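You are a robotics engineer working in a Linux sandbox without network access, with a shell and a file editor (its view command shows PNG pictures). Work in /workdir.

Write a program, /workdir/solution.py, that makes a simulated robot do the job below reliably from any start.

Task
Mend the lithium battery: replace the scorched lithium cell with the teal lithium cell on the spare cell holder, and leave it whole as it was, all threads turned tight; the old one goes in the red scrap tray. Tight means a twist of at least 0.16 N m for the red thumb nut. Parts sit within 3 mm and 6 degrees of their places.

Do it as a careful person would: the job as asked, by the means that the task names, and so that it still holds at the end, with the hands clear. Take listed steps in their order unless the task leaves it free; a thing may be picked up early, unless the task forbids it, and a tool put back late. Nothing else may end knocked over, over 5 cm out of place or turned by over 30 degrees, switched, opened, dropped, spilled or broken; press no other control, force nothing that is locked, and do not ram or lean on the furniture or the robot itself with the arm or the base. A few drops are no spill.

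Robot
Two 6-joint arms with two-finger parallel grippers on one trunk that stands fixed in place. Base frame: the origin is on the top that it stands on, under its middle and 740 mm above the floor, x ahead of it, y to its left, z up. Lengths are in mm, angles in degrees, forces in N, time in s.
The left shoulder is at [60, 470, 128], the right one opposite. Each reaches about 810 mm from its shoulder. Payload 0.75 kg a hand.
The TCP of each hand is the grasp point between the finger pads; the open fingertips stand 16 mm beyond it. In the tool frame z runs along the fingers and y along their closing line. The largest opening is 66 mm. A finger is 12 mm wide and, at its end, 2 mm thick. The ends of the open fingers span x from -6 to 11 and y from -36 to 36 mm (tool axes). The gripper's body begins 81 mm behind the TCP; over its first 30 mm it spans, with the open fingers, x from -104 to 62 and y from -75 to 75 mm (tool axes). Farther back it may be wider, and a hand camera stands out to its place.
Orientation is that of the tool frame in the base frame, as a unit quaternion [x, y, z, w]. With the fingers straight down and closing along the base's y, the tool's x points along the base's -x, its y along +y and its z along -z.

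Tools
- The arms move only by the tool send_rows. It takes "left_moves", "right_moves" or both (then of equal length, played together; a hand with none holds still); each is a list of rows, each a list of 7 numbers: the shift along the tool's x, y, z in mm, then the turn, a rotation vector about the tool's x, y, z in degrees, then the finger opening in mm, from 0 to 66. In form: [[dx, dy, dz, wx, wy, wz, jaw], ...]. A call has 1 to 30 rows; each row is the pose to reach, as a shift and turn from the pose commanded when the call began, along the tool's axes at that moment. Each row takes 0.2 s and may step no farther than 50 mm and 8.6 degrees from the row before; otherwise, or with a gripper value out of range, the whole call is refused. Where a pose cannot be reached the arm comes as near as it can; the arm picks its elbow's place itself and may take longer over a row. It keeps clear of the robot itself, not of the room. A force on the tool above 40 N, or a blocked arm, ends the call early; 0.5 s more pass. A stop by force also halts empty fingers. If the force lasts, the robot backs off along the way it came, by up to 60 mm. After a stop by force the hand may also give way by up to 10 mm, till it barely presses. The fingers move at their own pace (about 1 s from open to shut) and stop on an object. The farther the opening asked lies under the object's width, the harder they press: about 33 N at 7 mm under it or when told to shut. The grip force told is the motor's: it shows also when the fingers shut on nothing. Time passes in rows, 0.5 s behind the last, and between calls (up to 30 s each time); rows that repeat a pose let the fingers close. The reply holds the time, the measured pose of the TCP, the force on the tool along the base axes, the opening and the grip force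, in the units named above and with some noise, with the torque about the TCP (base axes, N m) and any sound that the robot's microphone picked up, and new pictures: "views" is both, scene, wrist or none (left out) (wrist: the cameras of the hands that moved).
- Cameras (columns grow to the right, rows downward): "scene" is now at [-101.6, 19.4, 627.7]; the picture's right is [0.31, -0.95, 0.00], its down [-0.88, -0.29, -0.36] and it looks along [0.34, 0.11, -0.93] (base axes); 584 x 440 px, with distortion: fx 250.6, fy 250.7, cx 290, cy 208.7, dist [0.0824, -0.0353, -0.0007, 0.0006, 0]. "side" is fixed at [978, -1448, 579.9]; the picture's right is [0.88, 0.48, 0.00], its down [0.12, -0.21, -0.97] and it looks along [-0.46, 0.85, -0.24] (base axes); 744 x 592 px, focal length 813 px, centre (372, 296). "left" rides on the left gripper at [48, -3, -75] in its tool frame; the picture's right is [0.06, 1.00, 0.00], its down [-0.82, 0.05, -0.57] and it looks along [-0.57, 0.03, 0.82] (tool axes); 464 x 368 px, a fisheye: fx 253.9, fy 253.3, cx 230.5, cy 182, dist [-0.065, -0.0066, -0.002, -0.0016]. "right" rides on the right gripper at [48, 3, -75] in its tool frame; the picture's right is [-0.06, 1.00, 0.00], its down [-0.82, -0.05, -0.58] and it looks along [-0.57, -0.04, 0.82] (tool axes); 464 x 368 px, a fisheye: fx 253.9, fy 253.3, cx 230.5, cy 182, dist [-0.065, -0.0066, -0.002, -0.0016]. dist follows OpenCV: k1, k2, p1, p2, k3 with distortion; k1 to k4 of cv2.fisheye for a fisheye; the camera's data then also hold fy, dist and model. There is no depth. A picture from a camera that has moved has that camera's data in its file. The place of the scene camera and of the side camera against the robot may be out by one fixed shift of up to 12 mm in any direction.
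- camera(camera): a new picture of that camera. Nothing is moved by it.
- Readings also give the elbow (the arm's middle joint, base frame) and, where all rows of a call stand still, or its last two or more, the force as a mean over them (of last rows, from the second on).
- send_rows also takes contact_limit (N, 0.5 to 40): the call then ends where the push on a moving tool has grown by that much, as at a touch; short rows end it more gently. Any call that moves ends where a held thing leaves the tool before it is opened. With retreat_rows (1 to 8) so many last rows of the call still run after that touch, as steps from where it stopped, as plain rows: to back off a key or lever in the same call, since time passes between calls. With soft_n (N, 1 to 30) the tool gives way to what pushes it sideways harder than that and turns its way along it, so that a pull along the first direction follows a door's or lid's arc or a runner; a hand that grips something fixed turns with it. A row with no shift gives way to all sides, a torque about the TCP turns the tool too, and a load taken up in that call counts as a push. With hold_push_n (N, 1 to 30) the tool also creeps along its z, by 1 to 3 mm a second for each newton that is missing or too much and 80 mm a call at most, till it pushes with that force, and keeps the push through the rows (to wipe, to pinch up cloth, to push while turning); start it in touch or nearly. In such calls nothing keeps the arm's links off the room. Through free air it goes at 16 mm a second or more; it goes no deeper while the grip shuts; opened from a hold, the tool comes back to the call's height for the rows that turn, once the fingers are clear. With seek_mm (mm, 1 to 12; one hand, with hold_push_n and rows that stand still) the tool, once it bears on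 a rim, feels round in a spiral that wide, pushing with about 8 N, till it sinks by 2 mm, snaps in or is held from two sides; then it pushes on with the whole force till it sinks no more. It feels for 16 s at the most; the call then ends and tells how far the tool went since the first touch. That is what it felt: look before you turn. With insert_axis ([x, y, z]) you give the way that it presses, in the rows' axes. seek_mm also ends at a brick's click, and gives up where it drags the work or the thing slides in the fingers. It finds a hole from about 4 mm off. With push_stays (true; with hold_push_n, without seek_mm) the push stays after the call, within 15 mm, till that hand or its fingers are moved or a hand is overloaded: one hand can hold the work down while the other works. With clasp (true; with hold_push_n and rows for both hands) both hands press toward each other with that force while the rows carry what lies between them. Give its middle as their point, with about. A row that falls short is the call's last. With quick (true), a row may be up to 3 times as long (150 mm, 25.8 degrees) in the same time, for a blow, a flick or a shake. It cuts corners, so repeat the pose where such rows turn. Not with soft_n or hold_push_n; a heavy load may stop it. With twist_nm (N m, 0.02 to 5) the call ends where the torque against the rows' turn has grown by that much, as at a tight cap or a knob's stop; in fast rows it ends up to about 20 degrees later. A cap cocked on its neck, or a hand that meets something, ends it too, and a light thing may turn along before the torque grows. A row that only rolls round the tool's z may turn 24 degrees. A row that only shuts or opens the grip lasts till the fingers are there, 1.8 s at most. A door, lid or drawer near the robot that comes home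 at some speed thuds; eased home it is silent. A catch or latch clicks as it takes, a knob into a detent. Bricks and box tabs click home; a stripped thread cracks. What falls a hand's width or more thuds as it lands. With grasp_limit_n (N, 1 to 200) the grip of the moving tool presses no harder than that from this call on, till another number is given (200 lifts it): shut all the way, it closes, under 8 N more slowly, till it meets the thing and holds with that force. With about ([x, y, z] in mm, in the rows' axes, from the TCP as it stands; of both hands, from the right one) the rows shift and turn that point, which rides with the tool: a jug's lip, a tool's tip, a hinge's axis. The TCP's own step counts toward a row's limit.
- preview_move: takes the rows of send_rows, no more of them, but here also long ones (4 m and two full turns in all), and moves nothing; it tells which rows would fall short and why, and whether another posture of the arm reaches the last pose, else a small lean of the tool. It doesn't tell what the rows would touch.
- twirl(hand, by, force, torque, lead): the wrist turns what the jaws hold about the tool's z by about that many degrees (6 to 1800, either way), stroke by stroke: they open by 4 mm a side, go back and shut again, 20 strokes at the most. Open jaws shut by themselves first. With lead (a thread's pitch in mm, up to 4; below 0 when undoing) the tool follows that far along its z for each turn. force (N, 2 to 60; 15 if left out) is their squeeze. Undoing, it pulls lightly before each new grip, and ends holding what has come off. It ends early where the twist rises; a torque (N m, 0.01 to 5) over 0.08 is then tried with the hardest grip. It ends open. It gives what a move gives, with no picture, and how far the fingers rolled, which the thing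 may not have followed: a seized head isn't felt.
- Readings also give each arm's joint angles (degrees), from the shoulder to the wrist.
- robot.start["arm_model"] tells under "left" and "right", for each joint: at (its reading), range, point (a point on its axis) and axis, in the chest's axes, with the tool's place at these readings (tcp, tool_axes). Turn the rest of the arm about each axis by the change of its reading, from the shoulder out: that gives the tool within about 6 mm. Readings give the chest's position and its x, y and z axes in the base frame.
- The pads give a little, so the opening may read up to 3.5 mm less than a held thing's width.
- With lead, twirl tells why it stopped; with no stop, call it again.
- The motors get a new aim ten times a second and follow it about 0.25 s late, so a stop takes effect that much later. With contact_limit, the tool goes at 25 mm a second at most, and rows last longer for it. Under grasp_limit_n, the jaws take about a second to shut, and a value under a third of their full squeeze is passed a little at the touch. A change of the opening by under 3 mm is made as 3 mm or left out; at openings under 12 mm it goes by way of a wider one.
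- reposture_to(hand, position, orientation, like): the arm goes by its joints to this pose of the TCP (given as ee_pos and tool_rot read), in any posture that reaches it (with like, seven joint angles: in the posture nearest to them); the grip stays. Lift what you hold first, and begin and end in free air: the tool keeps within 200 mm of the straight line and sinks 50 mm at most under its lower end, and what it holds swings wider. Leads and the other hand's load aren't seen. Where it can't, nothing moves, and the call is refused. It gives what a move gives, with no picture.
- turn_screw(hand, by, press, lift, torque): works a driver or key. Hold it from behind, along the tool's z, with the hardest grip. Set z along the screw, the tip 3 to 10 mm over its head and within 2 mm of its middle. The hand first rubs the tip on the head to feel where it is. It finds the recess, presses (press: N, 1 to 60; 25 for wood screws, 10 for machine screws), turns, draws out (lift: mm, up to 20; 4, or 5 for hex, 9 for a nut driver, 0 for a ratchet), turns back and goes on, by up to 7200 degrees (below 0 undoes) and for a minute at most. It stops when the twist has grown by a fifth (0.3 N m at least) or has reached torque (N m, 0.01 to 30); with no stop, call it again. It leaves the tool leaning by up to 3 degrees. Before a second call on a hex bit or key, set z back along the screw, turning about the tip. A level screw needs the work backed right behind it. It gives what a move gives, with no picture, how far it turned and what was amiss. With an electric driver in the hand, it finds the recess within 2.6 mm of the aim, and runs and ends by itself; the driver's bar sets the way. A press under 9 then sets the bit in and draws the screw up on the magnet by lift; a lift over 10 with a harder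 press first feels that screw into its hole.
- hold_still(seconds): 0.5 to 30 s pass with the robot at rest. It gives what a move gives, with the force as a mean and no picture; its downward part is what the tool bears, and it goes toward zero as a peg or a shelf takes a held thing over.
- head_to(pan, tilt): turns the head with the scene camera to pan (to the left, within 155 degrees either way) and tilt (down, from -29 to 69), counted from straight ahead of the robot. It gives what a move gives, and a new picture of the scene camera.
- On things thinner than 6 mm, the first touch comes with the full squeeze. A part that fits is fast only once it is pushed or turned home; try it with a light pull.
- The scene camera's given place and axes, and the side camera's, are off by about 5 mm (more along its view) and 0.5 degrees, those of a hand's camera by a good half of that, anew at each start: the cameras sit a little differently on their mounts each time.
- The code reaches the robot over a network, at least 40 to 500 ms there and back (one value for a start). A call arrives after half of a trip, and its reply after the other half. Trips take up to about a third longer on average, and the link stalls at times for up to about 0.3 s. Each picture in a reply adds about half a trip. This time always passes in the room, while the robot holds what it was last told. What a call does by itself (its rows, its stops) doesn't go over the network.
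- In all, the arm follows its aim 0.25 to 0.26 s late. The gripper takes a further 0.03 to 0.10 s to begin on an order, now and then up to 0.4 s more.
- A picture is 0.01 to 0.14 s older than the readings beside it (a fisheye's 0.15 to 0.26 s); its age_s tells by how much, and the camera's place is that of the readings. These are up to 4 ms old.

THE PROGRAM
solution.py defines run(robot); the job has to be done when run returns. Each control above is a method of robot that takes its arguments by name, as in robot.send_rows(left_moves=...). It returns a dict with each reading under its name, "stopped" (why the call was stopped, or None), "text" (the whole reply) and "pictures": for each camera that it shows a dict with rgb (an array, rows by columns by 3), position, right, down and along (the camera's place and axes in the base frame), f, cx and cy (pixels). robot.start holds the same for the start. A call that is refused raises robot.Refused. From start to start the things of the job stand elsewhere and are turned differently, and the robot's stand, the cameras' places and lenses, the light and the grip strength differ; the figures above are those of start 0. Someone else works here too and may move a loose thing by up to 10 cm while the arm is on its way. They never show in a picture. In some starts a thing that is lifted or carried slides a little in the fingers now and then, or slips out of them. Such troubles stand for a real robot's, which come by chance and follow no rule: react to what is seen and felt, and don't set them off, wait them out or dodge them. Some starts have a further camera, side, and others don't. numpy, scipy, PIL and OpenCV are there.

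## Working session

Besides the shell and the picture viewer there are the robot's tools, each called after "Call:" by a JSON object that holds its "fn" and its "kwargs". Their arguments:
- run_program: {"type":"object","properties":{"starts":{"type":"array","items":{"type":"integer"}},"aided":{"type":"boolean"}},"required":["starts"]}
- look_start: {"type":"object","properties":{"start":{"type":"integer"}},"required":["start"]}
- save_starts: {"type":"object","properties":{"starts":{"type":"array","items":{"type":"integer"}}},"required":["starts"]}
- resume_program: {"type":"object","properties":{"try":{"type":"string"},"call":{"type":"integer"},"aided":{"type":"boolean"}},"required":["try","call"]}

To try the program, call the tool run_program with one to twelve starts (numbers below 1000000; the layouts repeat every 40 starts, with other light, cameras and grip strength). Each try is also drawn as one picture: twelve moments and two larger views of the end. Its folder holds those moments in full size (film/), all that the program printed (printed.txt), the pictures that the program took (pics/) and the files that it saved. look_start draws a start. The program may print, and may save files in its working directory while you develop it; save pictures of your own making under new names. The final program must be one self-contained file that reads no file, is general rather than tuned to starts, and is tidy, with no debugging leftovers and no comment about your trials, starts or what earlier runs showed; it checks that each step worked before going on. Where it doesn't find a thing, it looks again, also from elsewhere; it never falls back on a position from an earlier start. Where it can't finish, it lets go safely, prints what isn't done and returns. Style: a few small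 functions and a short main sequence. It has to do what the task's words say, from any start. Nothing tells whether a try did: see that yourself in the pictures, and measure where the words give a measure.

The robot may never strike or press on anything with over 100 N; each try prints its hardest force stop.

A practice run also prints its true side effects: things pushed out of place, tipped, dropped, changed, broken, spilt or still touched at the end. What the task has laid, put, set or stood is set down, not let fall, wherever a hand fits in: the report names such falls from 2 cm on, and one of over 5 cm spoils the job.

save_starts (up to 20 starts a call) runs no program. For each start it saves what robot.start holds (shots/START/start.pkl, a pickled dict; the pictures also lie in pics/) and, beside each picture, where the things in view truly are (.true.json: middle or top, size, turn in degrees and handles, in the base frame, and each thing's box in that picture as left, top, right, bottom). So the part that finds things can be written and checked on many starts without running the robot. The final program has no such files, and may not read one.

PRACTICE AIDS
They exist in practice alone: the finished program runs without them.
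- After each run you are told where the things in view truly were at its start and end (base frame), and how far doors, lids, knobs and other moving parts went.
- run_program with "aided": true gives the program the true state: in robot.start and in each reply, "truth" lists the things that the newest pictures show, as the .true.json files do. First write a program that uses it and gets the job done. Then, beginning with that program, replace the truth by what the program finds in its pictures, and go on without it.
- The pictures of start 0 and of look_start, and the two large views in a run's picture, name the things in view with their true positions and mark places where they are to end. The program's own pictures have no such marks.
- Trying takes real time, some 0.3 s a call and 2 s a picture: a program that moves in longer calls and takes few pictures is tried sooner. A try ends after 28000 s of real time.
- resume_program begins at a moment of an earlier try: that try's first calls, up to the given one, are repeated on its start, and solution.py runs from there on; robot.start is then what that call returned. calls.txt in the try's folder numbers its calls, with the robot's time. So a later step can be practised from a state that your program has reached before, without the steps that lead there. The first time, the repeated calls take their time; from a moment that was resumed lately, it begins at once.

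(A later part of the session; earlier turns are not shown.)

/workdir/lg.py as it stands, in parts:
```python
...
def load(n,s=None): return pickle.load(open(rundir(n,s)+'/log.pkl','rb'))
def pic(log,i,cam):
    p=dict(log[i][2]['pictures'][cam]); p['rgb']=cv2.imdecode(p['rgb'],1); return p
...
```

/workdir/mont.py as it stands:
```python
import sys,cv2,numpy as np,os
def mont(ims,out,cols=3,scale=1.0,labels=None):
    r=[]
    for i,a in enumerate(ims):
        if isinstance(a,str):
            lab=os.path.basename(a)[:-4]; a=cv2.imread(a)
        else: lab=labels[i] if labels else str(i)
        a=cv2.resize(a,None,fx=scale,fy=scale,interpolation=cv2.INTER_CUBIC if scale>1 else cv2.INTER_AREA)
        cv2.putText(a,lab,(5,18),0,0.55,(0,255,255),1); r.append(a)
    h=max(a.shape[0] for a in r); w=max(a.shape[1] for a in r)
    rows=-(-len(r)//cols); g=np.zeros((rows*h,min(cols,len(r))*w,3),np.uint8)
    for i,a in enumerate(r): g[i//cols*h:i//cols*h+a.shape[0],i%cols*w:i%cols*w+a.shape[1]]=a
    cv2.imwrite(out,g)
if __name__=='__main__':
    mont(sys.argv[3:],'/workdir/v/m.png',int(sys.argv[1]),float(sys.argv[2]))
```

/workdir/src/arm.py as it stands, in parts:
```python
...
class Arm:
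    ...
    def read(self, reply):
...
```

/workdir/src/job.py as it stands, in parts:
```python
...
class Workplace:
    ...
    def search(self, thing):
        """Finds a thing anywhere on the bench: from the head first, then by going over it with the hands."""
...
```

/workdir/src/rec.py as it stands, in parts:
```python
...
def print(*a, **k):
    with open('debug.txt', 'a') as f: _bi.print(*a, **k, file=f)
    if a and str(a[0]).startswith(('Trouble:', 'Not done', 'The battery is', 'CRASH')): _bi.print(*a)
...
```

Call:
{"fn": "run_program", "kwargs": {"starts": [1057,1058,1059,1060,1061,1062,1063,1064,1065,1066,1067,1069]}}

```text
start 1057: the program ran to its end; ended at 1279 s after 565 calls; force stops 1, the hardest at 40 N; side effects: none; picture: runs/060_start1057/film.png
truly, at the start (base frame, mm): battery base middle [194.0, -17.0, 52.0], turned -111.0 degrees; teal lithium cell middle [205.0, 13.0, 41.0], turned -111.0 degrees; teal lithium cell middle [197.0, -7.0, 41.0], turned -111.0 degrees; teal lithium cell middle [165.0, -270.0, 9.0], turned -71.0 degrees; teal lithium cell middle [182.0, -46.0, 41.0], turned -111.0 degrees; grey battery hood middle [194.0, -17.0, 78.0], turned -111.0 degrees; red thumb nut middle [215.0, 39.0, 102.0], turned -111.0 degrees; red thumb nut middle [172.0, -73.0, 102.0], turned -111.0 degrees; scorched lithium cell middle [190.0, -27.0, 41.0], turned -111.0 degrees; red scrap tray top [194.0, 170.0, 4.0], turned -105.0 degrees; battery leaflet middle [425.0, -171.0, 133.0], turned -88.0 degrees; red scrap tray middle [194.0, 170.0, 14.0], turned -105.0 degrees; yellow polishing cloth middle [373.0, 310.0, 18.0], its own corners [[447.0, 290.0, 1.0], [462.0, 374.0, 7.0], [289.0, 288.0, 1.0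], [364.0, 185.0, 1.0]], 29% lying open; spare cell holder middle [232.0, -283.0, 11.0], turned -87.0 degrees
truly, at the end (base frame, mm): battery base middle [215.0, -78.0, 52.0], turned -59.0 degrees; teal lithium cell middle [199.0, -51.0, 41.0], turned -62.0 degrees; teal lithium cell middle [209.0, -69.0, 41.0], turned -57.0 degrees; teal lithium cell middle [220.0, -87.0, 41.0], turned 44.0 degrees; teal lithium cell middle [231.0, -105.0, 41.0], turned -76.0 degrees; grey battery hood middle [215.0, -77.0, 78.0], turned -60.0 degrees; red thumb nut middle [99.0, -489.0, 7.0], turned 9.0 degrees; red thumb nut middle [245.0, -129.0, 102.0], turned -151.0 degrees; scorched lithium cell middle [191.0, 175.0, 13.0], turned 75.0 degrees; red scrap tray top [194.0, 170.0, 4.0], turned -105.0 degrees; spare cell holder middle [232.0, -283.0, 11.0], turned -87.0 degrees; yellow polishing cloth middle [373.0, 310.0, 18.0], its own corners [[447.0, 290.0, 1.0], [462.0, 374.0, 7.0], [289.0, 288.0, 1.0], [364.0, 185.0, 1.0]], 29% lying open; battery leaflet middle [425.0, -171.0, 133.0], turned -88.0 degrees; red scrap tray middle [194.0, 170.0, 14.0], turned -105.0 degrees
Trouble: the board is not where it was
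Trouble: the nut has slipped out of the fingers
Trouble: the battery is not where it was
Trouble: the nut is not between the fingers
Trouble: the nut is not between the fingers
Trouble: the nut is not between the fingers
Not done: fasten the nut

start 1058: the program ran to its end; ended at 1111 s after 471 calls; force stops 0; side effects: none; picture: runs/060_start1058/film.png
truly, at the start (base frame, mm): battery base middle [229.0, 8.0, 52.0], turned -94.0 degrees; teal lithium cell middle [231.0, 40.0, 41.0], turned -94.0 degrees; teal lithium cell middle [229.0, 19.0, 41.0], turned -94.0 degrees; teal lithium cell middle [165.0, -230.0, 33.0], turned -152.0 degrees; teal lithium cell middle [227.0, -23.0, 41.0], turned -94.0 degrees; grey battery hood middle [229.0, 8.0, 78.0], turned -94.0 degrees; red thumb nut middle [233.0, 68.0, 102.0], turned -94.0 degrees; red thumb nut middle [225.0, -52.0, 102.0], turned -94.0 degrees; scorched lithium cell middle [228.0, -2.0, 41.0], turned -94.0 degrees; red scrap tray top [200.0, 204.0, 4.0], turned -91.0 degrees; battery leaflet middle [436.0, -106.0, 133.0], turned -88.0 degrees; yellow polishing cloth middle [373.0, 310.0, 18.0], its own corners [[447.0, 290.0, 1.0], [462.0, 374.0, 7.0], [289.0, 287.0, 1.0], [364.0, 184.0, 1.0]], 29% lying open; spare cell holder middle [235.0, -267.0, 11.0], turned -79.0 degrees; red scrap tray middle [200.0, 204.0, 14.0], turned -91.0 degrees
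truly, at the end (base frame, mm): battery base middle [224.0, 9.0, 52.0], turned -94.0 degrees; teal lithium cell middle [227.0, 40.0, 41.0], turned -94.0 degrees; teal lithium cell middle [225.0, 19.0, 41.0], turned -94.0 degrees; teal lithium cell middle [224.0, -2.0, 41.0], turned -137.0 degrees; teal lithium cell middle [222.0, -23.0, 41.0], turned -94.0 degrees; grey battery hood middle [225.0, 9.0, 78.0], turned -94.0 degrees; red thumb nut middle [229.0, 69.0, 102.0], turned -164.0 degrees; red thumb nut middle [220.0, -51.0, 102.0], turned -129.0 degrees; scorched lithium cell middle [212.0, 204.0, 13.0], turned -61.0 degrees; red scrap tray top [200.0, 204.0, 4.0], turned -91.0 degrees; spare cell holder middle [235.0, -267.0, 11.0], turned -79.0 degrees; yellow polishing cloth middle [373.0, 310.0, 18.0], its own corners [[447.0, 290.0, 1.0], [462.0, 374.0, 7.0], [289.0, 287.0, 1.0], [364.0, 184.0, 1.0]], 29% lying open; red scrap tray middle [200.0, 204.0, 14.0], turned -91.0 degrees; battery leaflet middle [436.0, -106.0, 133.0], turned -88.0 degrees
The battery is mended.

start 1059: the program ran to its end; ended at 1140 s after 456 calls; force stops 0; side effects: none; picture: runs/060_start1059/film.png
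truly, at the start (base frame, mm): battery base middle [131.0, 55.0, 52.0], turned -91.0 degrees; teal lithium cell middle [131.0, 86.0, 41.0], turned -91.0 degrees; teal lithium cell middle [131.0, 65.0, 41.0], turned -91.0 degrees; teal lithium cell middle [216.0, -260.0, 33.0], turned 153.0 degrees; teal lithium cell middle [130.0, 23.0, 41.0], turned -91.0 degrees; grey battery hood middle [131.0, 55.0, 78.0], turned -91.0 degrees; red thumb nut middle [131.0, 115.0, 102.0], turned -91.0 degrees; red thumb nut middle [130.0, -5.0, 102.0], turned -91.0 degrees; scorched lithium cell middle [131.0, 44.0, 41.0], turned -91.0 degrees; red scrap tray top [201.0, 264.0, 4.0], turned -86.0 degrees; yellow polishing cloth middle [373.0, 360.0, 18.0], its own corners [[447.0, 340.0, 1.0], [462.0, 424.0, 7.0], [289.0, 337.0, 1.0], [364.0, 234.0, 1.0]], 29% lying open; red scrap tray middle [201.0, 264.0, 14.0], turned -86.0 degrees; spare cell holder middle [214.0, -197.0, 11.0], turned -93.0 degrees
truly, at the end (base frame, mm): battery base middle [131.0, 62.0, 52.0], turned -91.0 degrees; teal lithium cell middle [131.0, 93.0, 41.0], turned -91.0 degrees; teal lithium cell middle [131.0, 72.0, 41.0], turned -91.0 degrees; teal lithium cell middle [131.0, 51.0, 41.0], turned -109.0 degrees; teal lithium cell middle [131.0, 30.0, 41.0], turned -91.0 degrees; grey battery hood middle [131.0, 61.0, 78.0], turned -91.0 degrees; red thumb nut middle [132.0, 122.0, 102.0], turned -101.0 degrees; red thumb nut middle [130.0, 2.0, 102.0], turned 69.0 degrees; scorched lithium cell middle [203.0, 270.0, 13.0], turned -160.0 degrees; red scrap tray top [201.0, 264.0, 4.0], turned -86.0 degrees; yellow polishing cloth middle [373.0, 360.0, 18.0], its own corners [[447.0, 340.0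, 1.0], [462.0, 424.0, 7.0], [289.0, 337.0, 1.0], [364.0, 234.0, 1.0]], 29% lying open; red scrap tray middle [201.0, 264.0, 14.0], turned -86.0 degrees; spare cell holder middle [214.0, -197.0, 11.0], turned -93.0 degrees
The battery is mended.

start 1060: the program ran to its end; ended at 1308 s after 513 calls; force stops 0; side effects: none; picture: runs/060_start1060/film.png
truly, at the start (base frame, mm): battery base middle [144.0, -8.0, 52.0], turned -117.0 degrees; teal lithium cell middle [158.0, 20.0, 41.0], turned -117.0 degrees; teal lithium cell middle [149.0, 1.0, 41.0], turned -117.0 degrees; teal lithium cell middle [224.0, -352.0, 9.0], turned 21.0 degrees; teal lithium cell middle [130.0, -36.0, 41.0], turned -117.0 degrees; grey battery hood middle [144.0, -8.0, 78.0], turned -117.0 degrees; red thumb nut middle [171.0, 46.0, 102.0], turned -117.0 degrees; red thumb nut middle [117.0, -62.0, 102.0], turned -117.0 degrees; scorched lithium cell middle [140.0, -17.0, 41.0], turned -117.0 degrees; red scrap tray top [200.0, 179.0, 4.0], turned -76.0 degrees; battery leaflet middle [360.0, -172.0, 133.0], turned -86.0 degrees; red scrap tray middle [200.0, 179.0, 14.0], turned -76.0 degrees; yellow polishing cloth middle [373.0, 310.0, 18.0], its own corners [[447.0, 290.0, 1.0], [462.0, 374.0, 7.0], [289.0, 287.0, 1.0], [364.0, 184.0, 1.0]], 29% lying open; spare cell holder middle [207.0, -279.0, 11.0], turned -94.0 degrees
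truly, at the end (base frame, mm): battery base middle [141.0, -9.0, 52.0], turned -113.0 degrees; teal lithium cell middle [153.0, 20.0, 41.0], turned -113.0 degrees; teal lithium cell middle [145.0, 1.0, 41.0], turned -113.0 degrees; teal lithium cell middle [137.0, -18.0, 41.0], turned -21.0 degrees; teal lithium cell middle [128.0, -38.0, 41.0], turned -113.0 degrees; grey battery hood middle [141.0, -8.0, 77.0], turned -113.0 degrees; red thumb nut middle [164.0, 47.0, 102.0], turned -165.0 degrees; red thumb nut middle [117.0, -64.0, 102.0], turned 118.0 degrees; scorched lithium cell middle [202.0, 190.0, 13.0], turned 59.0 degrees; red scrap tray top [198.0, 179.0, 4.0], turned -76.0 degrees; spare cell holder middle [207.0, -279.0, 11.0], turned -94.0 degrees; battery leaflet middle [360.0, -172.0, 133.0], turned -86.0 degrees; yellow polishing cloth middle [373.0, 310.0, 18.0], its own corners [[447.0, 290.0, 1.0], [462.0, 374.0, 7.0], [289.0, 287.0, 1.0], [364.0, 184.0, 1.0]], 29% lying open; red scrap tray middle [198.0, 179.0, 14.0], turned -76.0 degrees
The battery is mended.

start 1061: the program ran to its end; ended at 1063 s after 453 calls; force stops 0; side effects: none; picture: runs/060_start1061/film.png
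truly, at the start (base frame, mm): battery base middle [145.0, 4.0, 52.0], turned -97.0 degrees; teal lithium cell middle [149.0, 35.0, 41.0], turned -97.0 degrees; teal lithium cell middle [147.0, 14.0, 41.0], turned -97.0 degrees; teal lithium cell middle [289.0, -201.0, 33.0], turned -75.0 degrees; teal lithium cell middle [142.0, -28.0, 41.0], turned -97.0 degrees; grey battery hood middle [145.0, 4.0, 78.0], turned -97.0 degrees; red thumb nut middle [152.0, 63.0, 102.0], turned -97.0 degrees; red thumb nut middle [138.0, -56.0, 102.0], turned -97.0 degrees; scorched lithium cell middle [144.0, -7.0, 41.0], turned -97.0 degrees; red scrap tray top [248.0, 213.0, 4.0], turned -100.0 degrees; battery leaflet middle [437.0, -65.0, 133.0], turned -92.0 degrees; red scrap tray middle [248.0, 213.0, 14.0], turned -100.0 degrees; spare cell holder middle [261.0, -240.0, 11.0], turned -73.0 degrees; yellow polishing cloth middle [423.0, 360.0, 18.0], its own corners [[497.0, 340.0, 1.0], [512.0, 424.0, 7.0], [339.0, 338.0, 1.0], [414.0, 235.0, 1.0]], 29% lying open
truly, at the end (base frame, mm): battery base middle [147.0, 5.0, 52.0], turned -96.0 degrees; teal lithium cell middle [150.0, 36.0, 41.0], turned -96.0 degrees; teal lithium cell middle [148.0, 15.0, 41.0], turned -96.0 degrees; teal lithium cell middle [146.0, -5.0, 41.0], turned -81.0 degrees; teal lithium cell middle [144.0, -27.0, 41.0], turned -96.0 degrees; grey battery hood middle [147.0, 5.0, 78.0], turned -96.0 degrees; red thumb nut middle [153.0, 64.0, 102.0], turned -165.0 degrees; red thumb nut middle [141.0, -55.0, 102.0], turned -118.0 degrees; scorched lithium cell middle [252.0, 219.0, 13.0], turned -11.0 degrees; red scrap tray top [248.0, 213.0, 4.0], turned -100.0 degrees; spare cell holder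 middle [261.0, -240.0, 11.0], turned -73.0 degrees; red scrap tray middle [248.0, 213.0, 14.0], turned -100.0 degrees; yellow polishing cloth middle [423.0, 360.0, 18.0], its own corners [[497.0, 340.0, 1.0], [512.0, 424.0, 7.0], [339.0, 338.0, 1.0], [414.0, 235.0, 1.0]], 29% lying open; battery leaflet middle [437.0, -65.0, 133.0], turned -92.0 degrees
The battery is mended.

start 1062: the program ran to its end; ended at 1122 s after 481 calls; force stops 0; side effects: none; picture: runs/060_start1062/film.png
truly, at the start (base frame, mm): battery base middle [262.0, 71.0, 52.0], turned -74.0 degrees; teal lithium cell middle [253.0, 101.0, 41.0], turned -74.0 degrees; teal lithium cell middle [259.0, 81.0, 41.0], turned -74.0 degrees; teal lithium cell middle [271.0, -123.0, 37.0], turned -78.0 degrees; teal lithium cell middle [271.0, 41.0, 41.0], turned -74.0 degrees; grey battery hood middle [262.0, 71.0, 78.0], turned -74.0 degrees; red thumb nut middle [245.0, 129.0, 102.0], turned -74.0 degrees; red thumb nut middle [278.0, 13.0, 102.0], turned -74.0 degrees; scorched lithium cell middle [265.0, 61.0, 41.0], turned -74.0 degrees; red scrap tray top [273.0, 291.0, 4.0], turned -97.0 degrees; battery leaflet middle [440.0, -16.0, 133.0], turned -91.0 degrees; spare cell holder middle [271.0, -123.0, 11.0], turned -78.0 degrees; yellow polishing cloth middle [423.0, 410.0, 18.0], its own corners [[497.0, 390.0, 1.0], [512.0, 474.0, 7.0], [339.0, 388.0, 1.0], [414.0, 285.0, 1.0]], 29% lying open; red scrap tray middle [273.0, 291.0, 14.0], turned -97.0 degrees
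truly, at the end (base frame, mm): battery base middle [261.0, 78.0, 52.0], turned -73.0 degrees; teal lithium cell middle [252.0, 108.0, 41.0], turned -73.0 degrees; teal lithium cell middle [258.0, 88.0, 41.0], turned -73.0 degrees; teal lithium cell middle [264.0, 68.0, 41.0], turned -100.0 degrees; teal lithium cell middle [270.0, 48.0, 41.0], turned -73.0 degrees; grey battery hood middle [261.0, 78.0, 78.0], turned -74.0 degrees; red thumb nut middle [244.0, 136.0, 102.0], turned -118.0 degrees; red thumb nut middle [278.0, 21.0, 102.0], turned -98.0 degrees; scorched lithium cell middle [278.0, 295.0, 13.0], turned -51.0 degrees; red scrap tray top [273.0, 291.0, 4.0], turned -97.0 degrees; red scrap tray middle [273.0, 291.0, 14.0], turned -97.0 degrees; yellow polishing cloth middle [423.0, 410.0, 18.0], its own corners [[497.0, 390.0, 1.0], [512.0, 474.0, 7.0], [339.0, 388.0, 1.0], [414.0, 285.0, 1.0]], 29% lying open; spare cell holder middle [271.0, -125.0, 11.0], turned -78.0 degrees
The battery is mended.

start 1063: the program ran to its end; ended at 1296 s after 506 calls; force stops 0; side effects: none; picture: runs/060_start1063/film.png
truly, at the start (base frame, mm): battery base middle [126.0, 151.0, 52.0], turned 63.0 degrees; teal lithium cell middle [112.0, 123.0, 41.0], turned 63.0 degrees; teal lithium cell middle [121.0, 142.0, 41.0], turned 63.0 degrees; teal lithium cell middle [-40.0, 300.0, 33.0], turned -14.0 degrees; teal lithium cell middle [140.0, 179.0, 41.0], turned 63.0 degrees; grey battery hood middle [126.0, 151.0, 78.0], turned 63.0 degrees; red thumb nut middle [99.0, 98.0, 102.0], turned 63.0 degrees; red thumb nut middle [153.0, 205.0, 102.0], turned 63.0 degrees; scorched lithium cell middle [131.0, 161.0, 41.0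], turned 63.0 degrees; red scrap tray top [0.0, -163.0, 4.0], turned 124.0 degrees
truly, at the end (base frame, mm): battery base middle [126.0, 151.0, 52.0], turned 63.0 degrees; teal lithium cell middle [112.0, 123.0, 41.0], turned 63.0 degrees; teal lithium cell middle [121.0, 142.0, 41.0], turned 63.0 degrees; teal lithium cell middle [131.0, 160.0, 41.0], turned -41.0 degrees; teal lithium cell middle [140.0, 179.0, 41.0], turned 63.0 degrees; orange cell spacer middle [139.0, -77.0, 15.0], turned 150.0 degrees; blue contact board middle [240.0, -3.0, 9.0], turned 80.0 degrees; grey battery hood middle [240.0, 262.0, 18.0], turned -80.0 degrees; red thumb nut middle [143.0, -3.0, 7.0], turned -63.0 degrees; red thumb nut middle [192.0, 33.0, 7.0], turned -44.0 degrees; scorched lithium cell middle [0.0, -165.0, 13.0], turned -73.0 degrees; red scrap tray top [0.0, -163.0, 4.0], turned 124.0 degrees; spare cell holder middle [-30.0, 236.0, 11.0], turned 103.0 degrees; red scrap tray middle [0.0, -163.0, 14.0], turned 124.0 degrees
Trouble: the spacer has slipped out of the fingers
Trouble: the spacer is nowhere to be seen
Trouble: the spacer is nowhere to be seen
Trouble: the spacer is nowhere to be seen
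Trouble: the spacer is nowhere to be seen
Not done: fit the spacer, fit the board, fit the hood, fasten the nut, fasten the nut

start 1064: the program ran to its end; ended at 1103 s after 482 calls; force stops 0; side effects: none; picture: runs/060_start1064/film.png
truly, at the start (base frame, mm): battery base middle [135.0, -34.0, 52.0], turned 104.0 degrees; teal lithium cell middle [143.0, -64.0, 41.0], turned 104.0 degrees; teal lithium cell middle [137.0, -44.0, 41.0], turned 104.0 degrees; teal lithium cell middle [-43.0, 237.0, 33.0], turned -120.0 degrees; teal lithium cell middle [127.0, -3.0, 41.0], turned 104.0 degrees; grey battery hood middle [135.0, -34.0, 78.0], turned 104.0 degrees; red thumb nut middle [150.0, -92.0, 102.0], turned 104.0 degrees; red thumb nut middle [120.0, 24.0, 102.0], turned 104.0 degrees; scorched lithium cell middle [132.0, -24.0, 41.0], turned 104.0 degrees; red scrap tray top [0.0, -165.0, 4.0], turned 82.0 degrees
truly, at the end (base frame, mm): battery base middle [136.0, -35.0, 52.0], turned 100.0 degrees; teal lithium cell middle [142.0, -66.0, 41.0], turned 101.0 degrees; teal lithium cell middle [138.0, -45.0, 41.0], turned 100.0 degrees; teal lithium cell middle [135.0, -24.0, 41.0], turned -109.0 degrees; teal lithium cell middle [131.0, -4.0, 41.0], turned 101.0 degrees; grey battery hood middle [136.0, -34.0, 78.0], turned 101.0 degrees; red thumb nut middle [147.0, -94.0, 102.0], turned 134.0 degrees; red thumb nut middle [126.0, 24.0, 102.0], turned 80.0 degrees; scorched lithium cell middle [-3.0, -174.0, 13.0], turned -86.0 degrees; red scrap tray top [0.0, -165.0, 4.0], turned 82.0 degrees; spare cell holder middle [-6.0, 308.0, 11.0], turned 87.0 degrees
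The battery is mended.

start 1065: the program ran to its end; ended at 1181 s after 491 calls; force stops 0; side effects: none; picture: runs/060_start1065/film.png
truly, at the start (base frame, mm): battery base middle [192.0, -96.0, 52.0], turned -41.0 degrees; teal lithium cell middle [168.0, -76.0, 41.0], turned -41.0 degrees; teal lithium cell middle [184.0, -90.0, 41.0], turned -41.0 degrees; teal lithium cell middle [206.0, -249.0, 37.0], turned -85.0 degrees; teal lithium cell middle [216.0, -117.0, 41.0], turned -41.0 degrees; grey battery hood middle [192.0, -96.0, 78.0], turned -41.0 degrees; red thumb nut middle [147.0, -57.0, 102.0], turned -41.0 degrees; red thumb nut middle [237.0, -136.0, 102.0], turned -41.0 degrees; scorched lithium cell middle [200.0, -103.0, 41.0], turned -41.0 degrees; red scrap tray top [224.0, 193.0, 4.0], turned -84.0 degrees; battery leaflet middle [419.0, -77.0, 133.0], turned -87.0 degrees; red scrap tray middle [224.0, 193.0, 14.0], turned -84.0 degrees; spare cell holder middle [206.0, -249.0, 11.0], turned -85.0 degrees; yellow polishing cloth middle [373.0, 310.0, 18.0], its own corners [[447.0, 290.0, 1.0], [462.0, 374.0, 7.0], [289.0, 288.0, 1.0], [364.0, 185.0, 1.0]], 29% lying open
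truly, at the end (base frame, mm): battery base middle [183.0, -105.0, 52.0], turned -46.0 degrees; teal lithium cell middle [161.0, -83.0, 41.0], turned -46.0 degrees; teal lithium cell middle [175.0, -98.0, 41.0], turned -46.0 degrees; teal lithium cell middle [190.0, -113.0, 41.0], turned -11.0 degrees; teal lithium cell middle [204.0, -128.0, 41.0], turned -46.0 degrees; orange cell spacer middle [183.0, -105.0, 70.0], turned -46.0 degrees; blue contact board middle [183.0, -105.0, 82.0], turned -46.0 degrees; grey battery hood middle [183.0, -105.0, 78.0], turned -46.0 degrees; red thumb nut middle [141.0, -62.0, 102.0], turned -147.0 degrees; red thumb nut middle [224.0, -148.0, 102.0], turned -106.0 degrees; scorched lithium cell middle [229.0, 197.0, 13.0], turned 142.0 degrees; red scrap tray top [224.0, 193.0, 4.0], turned -84.0 degrees; spare cell holder middle [206.0, -250.0, 11.0], turned -85.0 degrees; yellow polishing cloth middle [373.0, 310.0, 18.0], its own corners [[447.0, 290.0, 1.0], [462.0, 374.0, 7.0], [289.0, 288.0, 1.0], [364.0, 185.0, 1.0]], 29% lying open; red scrap tray middle [224.0, 193.0, 14.0], turned -84.0 degrees; battery leaflet middle [419.0, -77.0, 133.0], turned -87.0 degrees
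The battery is mended.

start 1066: the program ran to its end; ended at 1389 s after 565 calls; force stops 0; side effects: none; picture: runs/060_start1066/film.png
truly, at the start (base frame, mm): battery base middle [293.0, -73.0, 52.0], turned -125.0 degrees; teal lithium cell middle [311.0, -47.0, 41.0], turned -125.0 degrees; teal lithium cell middle [299.0, -64.0, 41.0], turned -125.0 degrees; teal lithium cell middle [268.0, -245.0, 37.0], turned -88.0 degrees; teal lithium cell middle [275.0, -99.0, 41.0], turned -125.0 degrees; grey battery hood middle [293.0, -73.0, 78.0], turned -125.0 degrees; red thumb nut middle [328.0, -24.0, 102.0], turned -125.0 degrees; red thumb nut middle [259.0, -122.0, 102.0], turned -125.0 degrees; scorched lithium cell middle [287.0, -81.0, 41.0], turned -125.0 degrees; red scrap tray top [277.0, 186.0, 4.0], turned -94.0 degrees; red scrap tray middle [277.0, 186.0, 14.0], turned -94.0 degrees; spare cell holder middle [268.0, -245.0, 11.0], turned -88.0 degrees; battery leaflet middle [499.0, -144.0, 133.0], turned -88.0 degrees; yellow polishing cloth middle [423.0, 310.0, 18.0], its own corners [[497.0, 290.0, 1.0], [512.0, 374.0, 7.0], [339.0, 288.0, 1.0], [414.0, 185.0, 1.0]], 29% lying open
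truly, at the end (base frame, mm): battery base middle [289.0, -81.0, 52.0], turned -129.0 degrees; teal lithium cell middle [309.0, -56.0, 41.0], turned -129.0 degrees; teal lithium cell middle [295.0, -73.0, 41.0], turned -129.0 degrees; teal lithium cell middle [282.0, -89.0, 41.0], turned -82.0 degrees; teal lithium cell middle [269.0, -105.0, 41.0], turned -129.0 degrees; orange cell spacer middle [289.0, -81.0, 70.0], turned -129.0 degrees; blue contact board middle [289.0, -81.0, 82.0], turned -129.0 degrees; grey battery hood middle [289.0, -81.0, 78.0], turned -129.0 degrees; red thumb nut middle [327.0, -34.0, 102.0], turned 83.0 degrees; red thumb nut middle [250.0, -127.0, 102.0], turned -171.0 degrees; scorched lithium cell middle [258.0, 188.0, 13.0], turned 175.0 degrees; red scrap tray top [277.0, 186.0, 4.0], turned -94.0 degrees; spare cell holder middle [267.0, -246.0, 11.0], turned -87.0 degrees; yellow polishing cloth middle [423.0, 310.0, 18.0], its own corners [[497.0, 290.0, 1.0], [512.0, 374.0, 7.0], [339.0, 288.0, 1.0], [414.0, 185.0, 1.0]], 29% lying open; red scrap tray middle [277.0, 186.0, 14.0], turned -94.0 degrees; battery leaflet middle [499.0, -144.0, 133.0], turned -88.0 degrees
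Trouble: the spacer is not where it was
The battery is mended.

start 1067: the program ran to its end; ended at 1214 s after 468 calls; force stops 0; side effects: none; picture: runs/060_start1067/film.png
truly, at the start (base frame, mm): battery base middle [159.0, 13.0, 52.0], turned -118.0 degrees; teal lithium cell middle [174.0, 41.0, 41.0], turned -118.0 degrees; teal lithium cell middle [164.0, 22.0, 41.0], turned -118.0 degrees; teal lithium cell middle [202.0, -209.0, 37.0], turned -94.0 degrees; teal lithium cell middle [144.0, -15.0, 41.0], turned -118.0 degrees; grey battery hood middle [159.0, 13.0, 78.0], turned -118.0 degrees; red thumb nut middle [187.0, 66.0, 102.0], turned -118.0 degrees; red thumb nut middle [131.0, -40.0, 102.0], turned -118.0 degrees; scorched lithium cell middle [154.0, 4.0, 41.0], turned -118.0 degrees; red scrap tray top [195.0, 320.0, 4.0], turned -89.0 degrees; battery leaflet middle [357.0, -77.0, 133.0], turned -92.0 degrees; spare cell holder middle [202.0, -209.0, 11.0], turned -94.0 degrees; red scrap tray middle [195.0, 320.0, 14.0], turned -89.0 degrees; yellow polishing cloth middle [373.0, 410.0, 18.0], its own corners [[447.0, 390.0, 1.0], [462.0, 474.0, 7.0], [289.0, 387.0, 1.0], [364.0, 284.0, 1.0]], 29% lying open
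truly, at the end (base frame, mm): battery base middle [154.0, 17.0, 52.0], turned -118.0 degrees; teal lithium cell middle [169.0, 44.0, 41.0], turned -118.0 degrees; teal lithium cell middle [159.0, 26.0, 41.0], turned -118.0 degrees; teal lithium cell middle [149.0, 8.0, 41.0], turned -122.0 degrees; teal lithium cell middle [139.0, -11.0, 41.0], turned -118.0 degrees; grey battery hood middle [154.0, 17.0, 78.0], turned -118.0 degrees; red thumb nut middle [182.0, 70.0, 102.0], turned -81.0 degrees; red thumb nut middle [126.0, -36.0, 102.0], turned -96.0 degrees; scorched lithium cell middle [209.0, 328.0, 13.0], turned 2.0 degrees; red scrap tray top [195.0, 320.0, 4.0], turned -89.0 degrees; red scrap tray middle [195.0, 320.0, 14.0], turned -89.0 degrees; yellow polishing cloth middle [373.0, 410.0, 18.0], its own corners [[447.0, 390.0, 1.0], [462.0, 474.0, 7.0], [289.0, 387.0, 1.0], [364.0, 284.0, 1.0]], 29% lying open; spare cell holder middle [202.0, -209.0, 11.0], turned -94.0 degrees; battery leaflet middle [357.0, -77.0, 133.0], turned -92.0 degrees
Trouble: the nut is not where it was
The battery is mended.

start 1069: the program ran to its end; ended at 1117 s after 480 calls; force stops 0; side effects: none; picture: runs/060_start1069/film.png
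truly, at the start (base frame, mm): battery base middle [125.0, 47.0, 52.0], turned -111.0 degrees; teal lithium cell middle [137.0, 76.0, 41.0], turned -111.0 degrees; teal lithium cell middle [129.0, 57.0, 41.0], turned -111.0 degrees; teal lithium cell middle [287.0, -243.0, 37.0], turned -109.0 degrees; teal lithium cell middle [114.0, 17.0, 41.0], turned -111.0 degrees; grey battery hood middle [125.0, 47.0, 78.0], turned -111.0 degrees; red thumb nut middle [147.0, 103.0, 102.0], turned -111.0 degrees; red thumb nut middle [104.0, -9.0, 102.0], turned -111.0 degrees; scorched lithium cell middle [122.0, 37.0, 41.0], turned -111.0 degrees; red scrap tray top [242.0, 297.0, 4.0], turned -88.0 degrees; red scrap tray middle [242.0, 297.0, 14.0], turned -88.0 degrees; yellow polishing cloth middle [423.0, 360.0, 18.0], its own corners [[497.0, 340.0, 1.0], [512.0, 424.0, 7.0], [339.0, 337.0, 1.0], [414.0, 234.0, 1.0]], 29% lying open; spare cell holder middle [287.0, -243.0, 11.0], turned -109.0 degrees
truly, at the end (base frame, mm): battery base middle [123.0, 44.0, 52.0], turned -112.0 degrees; teal lithium cell middle [135.0, 73.0, 41.0], turned -112.0 degrees; teal lithium cell middle [127.0, 54.0, 41.0], turned -112.0 degrees; teal lithium cell middle [119.0, 34.0, 41.0], turned -84.0 degrees; teal lithium cell middle [111.0, 14.0, 41.0], turned -112.0 degrees; grey battery hood middle [124.0, 44.0, 78.0], turned -112.0 degrees; red thumb nut middle [146.0, 100.0, 102.0], turned -120.0 degrees; red thumb nut middle [100.0, -12.0, 102.0], turned 111.0 degrees; scorched lithium cell middle [242.0, 301.0, 13.0], turned 2.0 degrees; red scrap tray top [242.0, 297.0, 4.0], turned -88.0 degrees; red scrap tray middle [242.0, 297.0, 14.0], turned -88.0 degrees; spare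 cell holder middle [286.0, -244.0, 11.0], turned -109.0 degrees; yellow polishing cloth middle [423.0, 360.0, 18.0], its own corners [[497.0, 340.0, 1.0], [512.0, 424.0, 7.0], [339.0, 337.0, 1.0], [414.0, 234.0, 1.0]], 29% lying open
The battery is mended.
```

```bash
cd /workdir; sed -n '/== 13/,$p' runs/060_start1057/debug.txt | cut -c1-170; echo; sed -n '/== 9/,$p' runs/060_start1063/debug.txt | cut -c1-150 | head -24
```

```text
== 13 fasten the nut call 469 t=1051
   sight nut 25 nut [ 0.5  0.4 -0.3 -0. ] 1.00
   sight nut 5 nut [-0.2 -0.5 -0.3  0. ] 0.94
   hold nut [-0.2  0.9  1.4  1.4  1.2 -0. ] z 18.1 0.93 22.4 px 2.5 
   sight battery 25 battery [-0.2 -0.5 -0.   0.1] 0.93
   sight battery 6 battery [-0.2 -0.1 -0.   0.1] 0.95
   hold nut [-0.1  0.1  0.5 -1.  -1.3  0. ] z 17.6 0.66 22.4 px 1.4 
   feel 0.2
   gate 104 [ 0.  -0.7] [0.1 0.2 0.1] at 102.4 
   gate 104 [ 0.  -0.7] [-0.1  0.3  0.1] at 102.6 
   gate 104 [ 0.  -0.7] [0.2 0.1 0.1] at 102.0 
   hold nut [ 1.2 -0.8 -1.8 -0.5 -0.6  0. ] z 19.9 0.70 22.4 px 1.8 
   STOP stopped in row 15 (left hand): the force on the tool passed its limit at 40 N (the readings are from after the stop); th []
Trouble: the nut has slipped out of the fingers
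   at call 503 t=1117
   SOUND heard: thud
   sight nut 25 battery [ 0.2 -8.4 -0.  -1.2] 0.08
Trouble: the battery is not where it was
   at call 510 t=1136
scene battery [(0.73, array([228., -80.,   0.]))]
   confirm battery [(0.65, 0.84, array([223.4, -76.3,   0. ])), (0.3, 0.85, array([223.2, -76.5,   0.8]))] 
   sight nut 25 battery [-0.6 -0.6  0.  -0.1] 0.73
   sight nut 5 battery [ 0.3  0.4 -0.  -0.2] 0.78
Trouble: the nut is not between the fingers
   at call 526 t=1176
scene battery [(0.73, array([228., -80.,   0.]))]
   confirm battery [(0.65, 0.85, array([223.3, -76.1,   0. ])), (0.3, 0.85, array([223.1, -76.3,   0.8]))] 
   sight nut 25 battery [-0.9 -0.9  0.  -0.1] 0.75
   sight nut 5 battery [ 0.6  0.7 -0.  -0.3] 0.79
Trouble: the nut is not between the fingers
   at call 544 t=1221
scene battery [(0.73, array([228., -80.,   0.]))]
   confirm battery [(0.65, 0.84, array([223.2, -76.5,   0. ])), (0.3, 0.85, array([223. , -76.6,   0.8]))] 
   sight nut 25 battery [-0.8 -0.4  0.  -0.1] 0.75
   sight nut 5 battery [ 0.9  0.4 -0.  -0.4] 0.76
Trouble: the nut is not between the fingers
   at call 561 t=1266
Not done: fasten the nut

== 9 fit the spacer call 293 t=730
   sight spacer 25 spacer [-1.6  1.   0.9 -0.1] 0.98
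   sight spacer 5 spacer [ 1.3 -0.6 -0.6  0.1] 0.98
   hold spacer [-0.8 -0.1 -0.4  0.   0.5  0. ] z 18.7 0.92 29.0 px 2.3 
   STOP stopped in row 6 (left hand): the held thing left the tool; the commanded pose is now the measured one []
Trouble: the spacer has slipped out of the fingers
   at call 306 t=752
scene spacer [(0.72, array([-100., -352.,    0.]))]
   confirm spacer [(0.67, 0.12, array([-118. , -308.2,   -0.1])), (0.3, 0.18, array([ -96.5, -354.7,    0.1]))] 
scene spacer [(0.58, array([148., -80.,   0.]))]
   confirm spacer [(0.53, 0.34, array([139.6, -61.1,   0.2])), (0.3, 0.33, array([139.4, -61.5,   0.3]))] 
scene spacer [(0.71, array([ -96., -348.,    0.]))]
   confirm spacer [(0.66, 0.16, array([ -98.6, -357.8,    0. ])), (0.3, 0.16, array([ -72.3, -309.6,    0.1]))] 
   confirm spacer [(0.54, 0.32, array([148.1, -67.2,   0.2]))] 
   confirm spacer [(0.71, 0.28, array([132.7, -86.3,  -0.1]))] 
   confirm spacer [(0.74, 0.22, array([148. , -64.9,   0.2]))] 
   confirm spacer [(0.61, 0.31, array([146.1, -63.3,   0.1]))] 
   confirm spacer [(0.38, 0.06, array([ -54.4, -248.9,   -0.1]))] 
   confirm spacer [] 
   confirm spacer [] 
   confirm spacer [] 
   confirm spacer [] 
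   confirm spacer [] 
   confirm spacer [] 
```

```bash
cd /workdir; python3 - <<'E'
from lg import *
log,notes=load(60,1057)
for i in range(497,511):
    n,k,r=log[i]
    if 'left_ee_pos' in r: print(i,n,len(k.get('left_moves',[])),[a for a in k if 'moves' not in a],r['left_ee_pos'],r['left_wrist_force'],r['left_moment'],r['left_width'],r['left_joint angles'][-1],[l[:120] for l in r['text'].split('\n') if 'stop' in l and 'so far' not in l or 'reach' in l or 'heard' in l])
I=[i for i in range(488,512) if 'left' in log[i][2].get('pictures',{})]; print(I)
cv2.imwrite('v/m.png',np.hstack([pic(log,i,'left')['rgb'][:,:,::-1] for i in I[-4:]]))
E
ls runs/060_start1057/film
```

```text
497 send_rows 4 [] [214.7, 33.9, 123.1] [6.1, -15.0, 3.1] [0.44, 0.01, 0.04] 22.4 124.6 []
498 send_rows 4 [] [214.6, 33.9, 123.2] [1.2, -4.6, -1.9] [0.04, -0.1, 0.0] 22.4 124.6 []
499 send_rows 8 [] [213.7, 34.0, 117.8] [-2.1, 8.9, -5.9] [-0.46, -0.06, -0.04] 22.4 124.7 []
500 send_rows 5 [] [213.6, 33.7, 118.0] [3.1, -7.6, 2.4] [0.32, 0.1, -0.01] 22.4 124.7 []
501 send_rows 5 [] [213.8, 34.0, 117.4] [0.9, -1.2, 0.3] [-0.23, 0.05, -0.03] 22.4 124.7 []
502 send_rows 1 ['views'] [213.8, 34.0, 117.4] [1.3, -1.9, -0.2] [-0.09, 0.08, -0.02] 22.4 124.7 []
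503 send_rows 15 ['twist_nm'] [215.1, 33.6, 125.8] [-2.4, 7.9, -0.3] [-0.23, 0.05, -0.03] 0.0 -156.2 ['stopped in row 15 (left hand): the force on the tool passed its limit at 40 N (the readings are from after the stop); th']
504 send_rows 1 [] [215.6, 33.7, 125.8] [-3.7, 12.0, -1.3] [-0.3, 0.02, 0.0] 18.1 -156.0 ['heard: thud']
505 send_rows 8 [] [212.0, 36.3, 161.8] [2.5, -4.8, -0.5] [0.23, -0.03, -0.01] 18.1 -155.9 []
506 send_rows 20 [] [219.5, 179.1, 232.4] [5.4, -13.7, 3.5] [-0.37, -0.19, -0.06] 18.1 -79.3 []
507 send_rows 20 [] [226.8, 325.8, 303.4] [-0.5, -1.3, -8.9] [-0.34, -0.17, -0.07] 18.1 -8.8 []
508 send_rows 9 [] [228.2, 379.0, 329.6] [-0.5, -2.1, 2.1] [0.22, 0.15, 0.03] 18.1 10.4 []
509 send_rows 16 [] [214.3, 57.3, 147.1] [-3.4, 11.1, -4.6] [-0.33, -0.04, -0.01] 65.5 -16.1 []
510 send_rows 1 ['views'] [213.9, 57.1, 147.2] [-1.1, 5.4, -2.2] [-0.25, -0.05, 0.0] 65.5 -16.1 []
[488, 502, 510]
00_0s.png
01_43s.png
02_90s.png
03_131s.png
04_215s.png
05_329s.png
06_485s.png
07_589s.png
08_728s.png
09_892s.png
10_1097s.png
11_1279s.png
```

View /workdir/v/m.png

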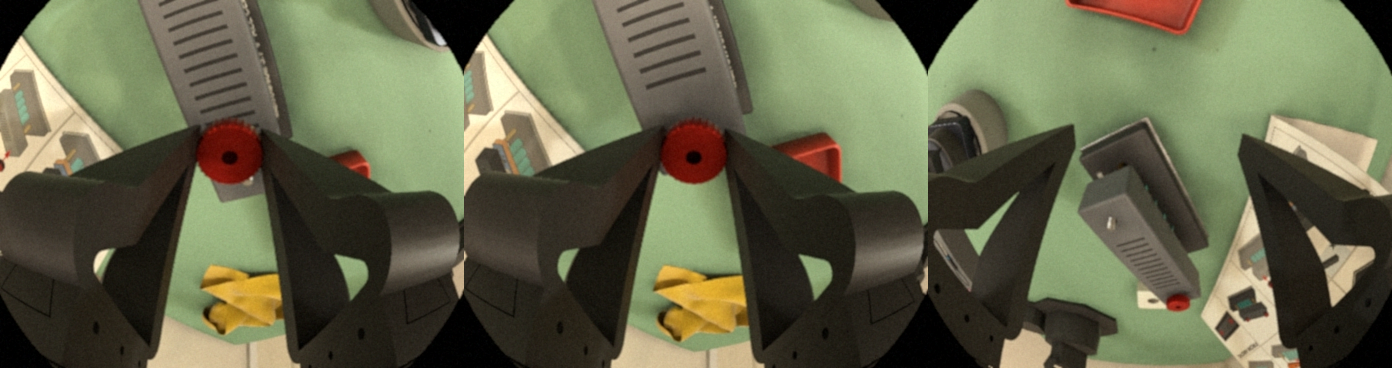

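```bash
cd /workdir; python3 - <<'E'
import glob,re
import numpy as np
rows=[]
for f in sorted(glob.glob('runs/0[456]*_start*/debug.txt')):
    if f<'runs/045': continue
    L=open(f).read().split('\n')
    for i,l in enumerate(L):
        if l.startswith('   feel'):
            g=[];j=i+1
            while L[j].startswith('   gate') or 'STOP' in L[j]: 
                if 'gate' in L[j]: g.append(float(re.search(r'at ([\d.]+)',L[j]).group(1)))
                j+=1
            m=re.match(r'\s+hold nut \[(.*?)\]',L[j])
            if not m or not g: continue
            v=np.array(m.group(1).split(),float)
            s=re.search(r'stroke 1 .*off \[(.*?)\] z ([\d.]+)',L[j+1]) or re.search(r'stroke 1 .*off \[(.*?)\] z ([\d.]+)',L[j+2])
            rows.append((f[5:19],len(g),g[-1],v[2],float(l.split()[1]),float(s.group(2)) if s else -1,L[j+1][:60] if not s else ''))
print(len(rows))
A=np.array([r[1:6] for r in rows])
for k,n in enumerate(['steps','at','dz','feel','z after']): print(n,np.percentile(A[:,k],[0,2,10,50,90,98,100]).round(1))
for r in rows:
    if r[1]>1 and r[2]>101.2 or r[5]<0: print(r)
E
```

```text
194
steps [1. 1. 1. 1. 3. 3. 3.]
at [ 99.1 100.  100.2 100.4 101.  103.6 104.1]
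dz [-2.3 -1.9 -1.6 -0.8  0.1  0.4  0.6]
feel [-2.6 -1.5 -0.9 -0.1  0.6  0.9  1.5]
z after [ -1.   -1.   -1.   99.1 100.3 100.6 101.1]
('045_start46/de', 2, 100.3, np.float64(-1.9), -0.4, -1, '   off [ 0.9 -0.1  0.2] stroke 319 z 98.1 m 0.71 w 22.7 0.05')
('045_start46/de', 1, 100.3, np.float64(-0.2), -0.7, -1, '   off [1.6 0.3 0.4] stroke 331 z 99.5 m 0.84 w 22.7 0.01 z1')
('045_start47/de', 1, 100.3, np.float64(-0.7), -0.4, -1, '   off [ 0.6 -0.  -0.1] stroke 319 z 98.9 m 0.68 w 22.4 0.01')
('045_start47/de', 2, 100.3, np.float64(-0.9), 0.2, -1, '   off [ 0.3  0.4 -0. ] stroke 319 z 99.4 m 0.74 w 22.8 0.12')
('045_start50/de', 2, 100.5, np.float64(-1.3), -0.3, -1, '   off [-0.5  0.2 -0.3] stroke 319 z 98.7 m 0.67 w 22.9 0.05')
('045_start50/de', 3, 100.6, np.float64(-0.4), 0.3, -1, '   off [-0.3  0.7 -0.3] stroke 319 z 100.3 m 0.67 w 22.7 0.0')
('045_start52/de', 3, 100.3, np.float64(-0.7), 0.4, -1, '   off [-0.5  0.  -0.3] stroke 318 z 98.6 m 0.62 w 22.6 0.04')
('045_start52/de', 2, 100.5, np.float64(0.0), 0.2, -1, '   off [-0.4  0.4 -0. ] stroke 319 z 100.1 m 0.73 w 22.6 0.0')
('045_start54/de', 1, 100.2, np.float64(-1.2), -0.7, -1, '   off [-1.7  0.8  0.4] stroke 322 z 99.1 m 0.72 w 22.7 0.06')
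('045_start54/de', 1, 100.2, np.float64(-1.6), -0.2, -1, '   off [-0.3  0.8  0.2] stroke 318 z 98.3 m 0.72 w 22.7 0.04')
('045_start60/de', 1, 100.4, np.float64(-0.9), 0.2, -1, '   off [ 0.  -0.1 -0.3] stroke 319 z 100.0 m 0.75 w 22.7 0.0')
('045_start60/de', 1, 100.3, np.float64(0.5), 0.3, -1, '   off [-0.8 -0.4  0.1] stroke 319 z 100.3 m 0.57 w 22.7 0.0')
('045_start63/de', 1, 100.4, np.float64(-1.5), -0.5, -1, '   off [ 1.  -0.  -0.2] stroke 318 z 98.2 m 0.71 w 22.8 0.10')
('045_start63/de', 1, 100.7, np.float64(-0.9), -1.2, -1, '   off [ 0.   0.8 -0.5] stroke 318 z 99.8 m 0.68 w 22.2 0.07')
('045_start69/de', 3, 99.1, np.float64(0.6), 1.2, -1, '   off [-0.8  0.2  0.2] stroke 319 z 99.3 m 0.68 w 22.7 0.04')
('045_start69/de', 1, 100.3, np.float64(-0.2), 0.1, -1, '   off [ 0.   0.1 -0.2] stroke 319 z 99.9 m 0.70 w 22.9 0.08')
('045_start69/de', 1, 100.2, np.float64(0.3), 0.2, -1, '   off [0.4 0.1 0.1] stroke 320 z 99.5 m 0.64 w 22.9 0.07 z1')
('045_start69/de', 1, 100.0, np.float64(-0.2), -0.7, -1, '   off [ 0.6  0.5 -0.4] stroke 319 z 99.0 m 0.68 w 22.9 0.05')
('045_start70/de', 1, 100.5, np.float64(-1.7), -1.5, -1, '   off [-0.9  1.6 -0.2] stroke 318 z 98.7 m 0.68 w 22.3 0.12')
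('045_start70/de', 1, 100.5, np.float64(-1.1), -0.6, -1, '   off [ 0.  -0.  -0.2] stroke 317 z 100.3 m 0.63 w 22.6 0.0')
('045_start74/de', 2, 100.6, np.float64(-1.3), 0.1, -1, '   off [-1.   0.3  0.2] stroke 319 z 98.8 m 0.70 w 22.6 0.07')
('045_start74/de', 1, 100.4, np.float64(0.3), -0.4, -1, '   off [-0.5  0.1 -0.2] stroke 319 z 100.0 m 0.64 w 22.7 0.0')
('045_start80/de', 1, 100.3, np.float64(-1.8), -1.2, -1, '   off [0.1 0.2 0.1] stroke 318 z 98.1 m 0.67 w 22.7 0.08 z1')
('045_start80/de', 1, 101.0, np.float64(-0.6), -0.1, -1, '   off [0.3 0.  0.2] stroke 318 z 100.1 m 0.66 w 22.1 0.11 z')
('045_start97/de', 1, 100.8, np.float64(-1.1), -0.7, -1, '   off [0.1 0.5 0.1] stroke 319 z 99.3 m 0.70 w 22.2 0.05 z1')
('045_start97/de', 1, 100.6, np.float64(-0.6), 0.4, -1, '   off [-0.2  0.6 -0.5] stroke 319 z 99.7 m 0.59 w 22.7 0.03')
('048_start102/d', 3, 103.7, np.float64(-2.3), -2.6, 98.6, '')
('048_start95/de', 3, 103.7, np.float64(-0.0), 0.3, -1, '   sight battery 6 battery [ 0.6 -0.5  0.   0. ] 0.80')
('048_start98/de', 3, 101.5, np.float64(-2.1), -0.4, 98.9, '')
('052_start1010/', 3, 103.7, np.float64(0.1), 0.4, -1, '   sight battery 6 battery [ 0.1  0.   0.  -0. ] 0.90')
('053_start1010/', 3, 102.4, np.float64(-0.3), -0.5, -1, '   sight battery 6 battery [-0.2  0.3  0.  -0.1] 0.88')
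('054_start1017/', 3, 102.8, np.float64(-1.3), 1.5, -1, '   sight battery 6 battery [-0.1  0.3 -0.   0.2] 0.96')
('054_start1017/', 3, 102.0, np.float64(-0.3), 0.7, -1, '   sight battery 6 battery [-0.1 -0.1 -0.  -0. ] 0.95')
('055_start1029/', 3, 103.6, np.float64(0.1), 0.0, -1, '   sight battery 6 battery [-0.1 -0.1 -0.  -0.1] 0.95')
('055_start1030/', 3, 103.0, np.float64(-1.6), -0.8, -1, '   sight battery 6 battery [ 0.2  0.1 -0.   0.1] 0.83')
('055_start1035/', 3, 102.7, np.float64(0.1), 0.4, -1, '   sight battery 6 battery [ 0.2  0.  -0.   0. ] 0.97')
('059_start1050/', 3, 102.1, np.float64(-0.9), 0.1, -1, '   sight battery 6 battery [-0.1 -0.  -0.  -0.2] 0.96')
('060_start1057/', 3, 102.0, np.float64(-1.8), 0.2, -1, '   STOP stopped in row 15 (left hand): the force on the tool')
('060_start1069/', 3, 104.1, np.float64(-0.2), -0.0, -1, '   sight battery 6 battery [-0.6 -0.1 -0.  -0.1] 0.94')
```

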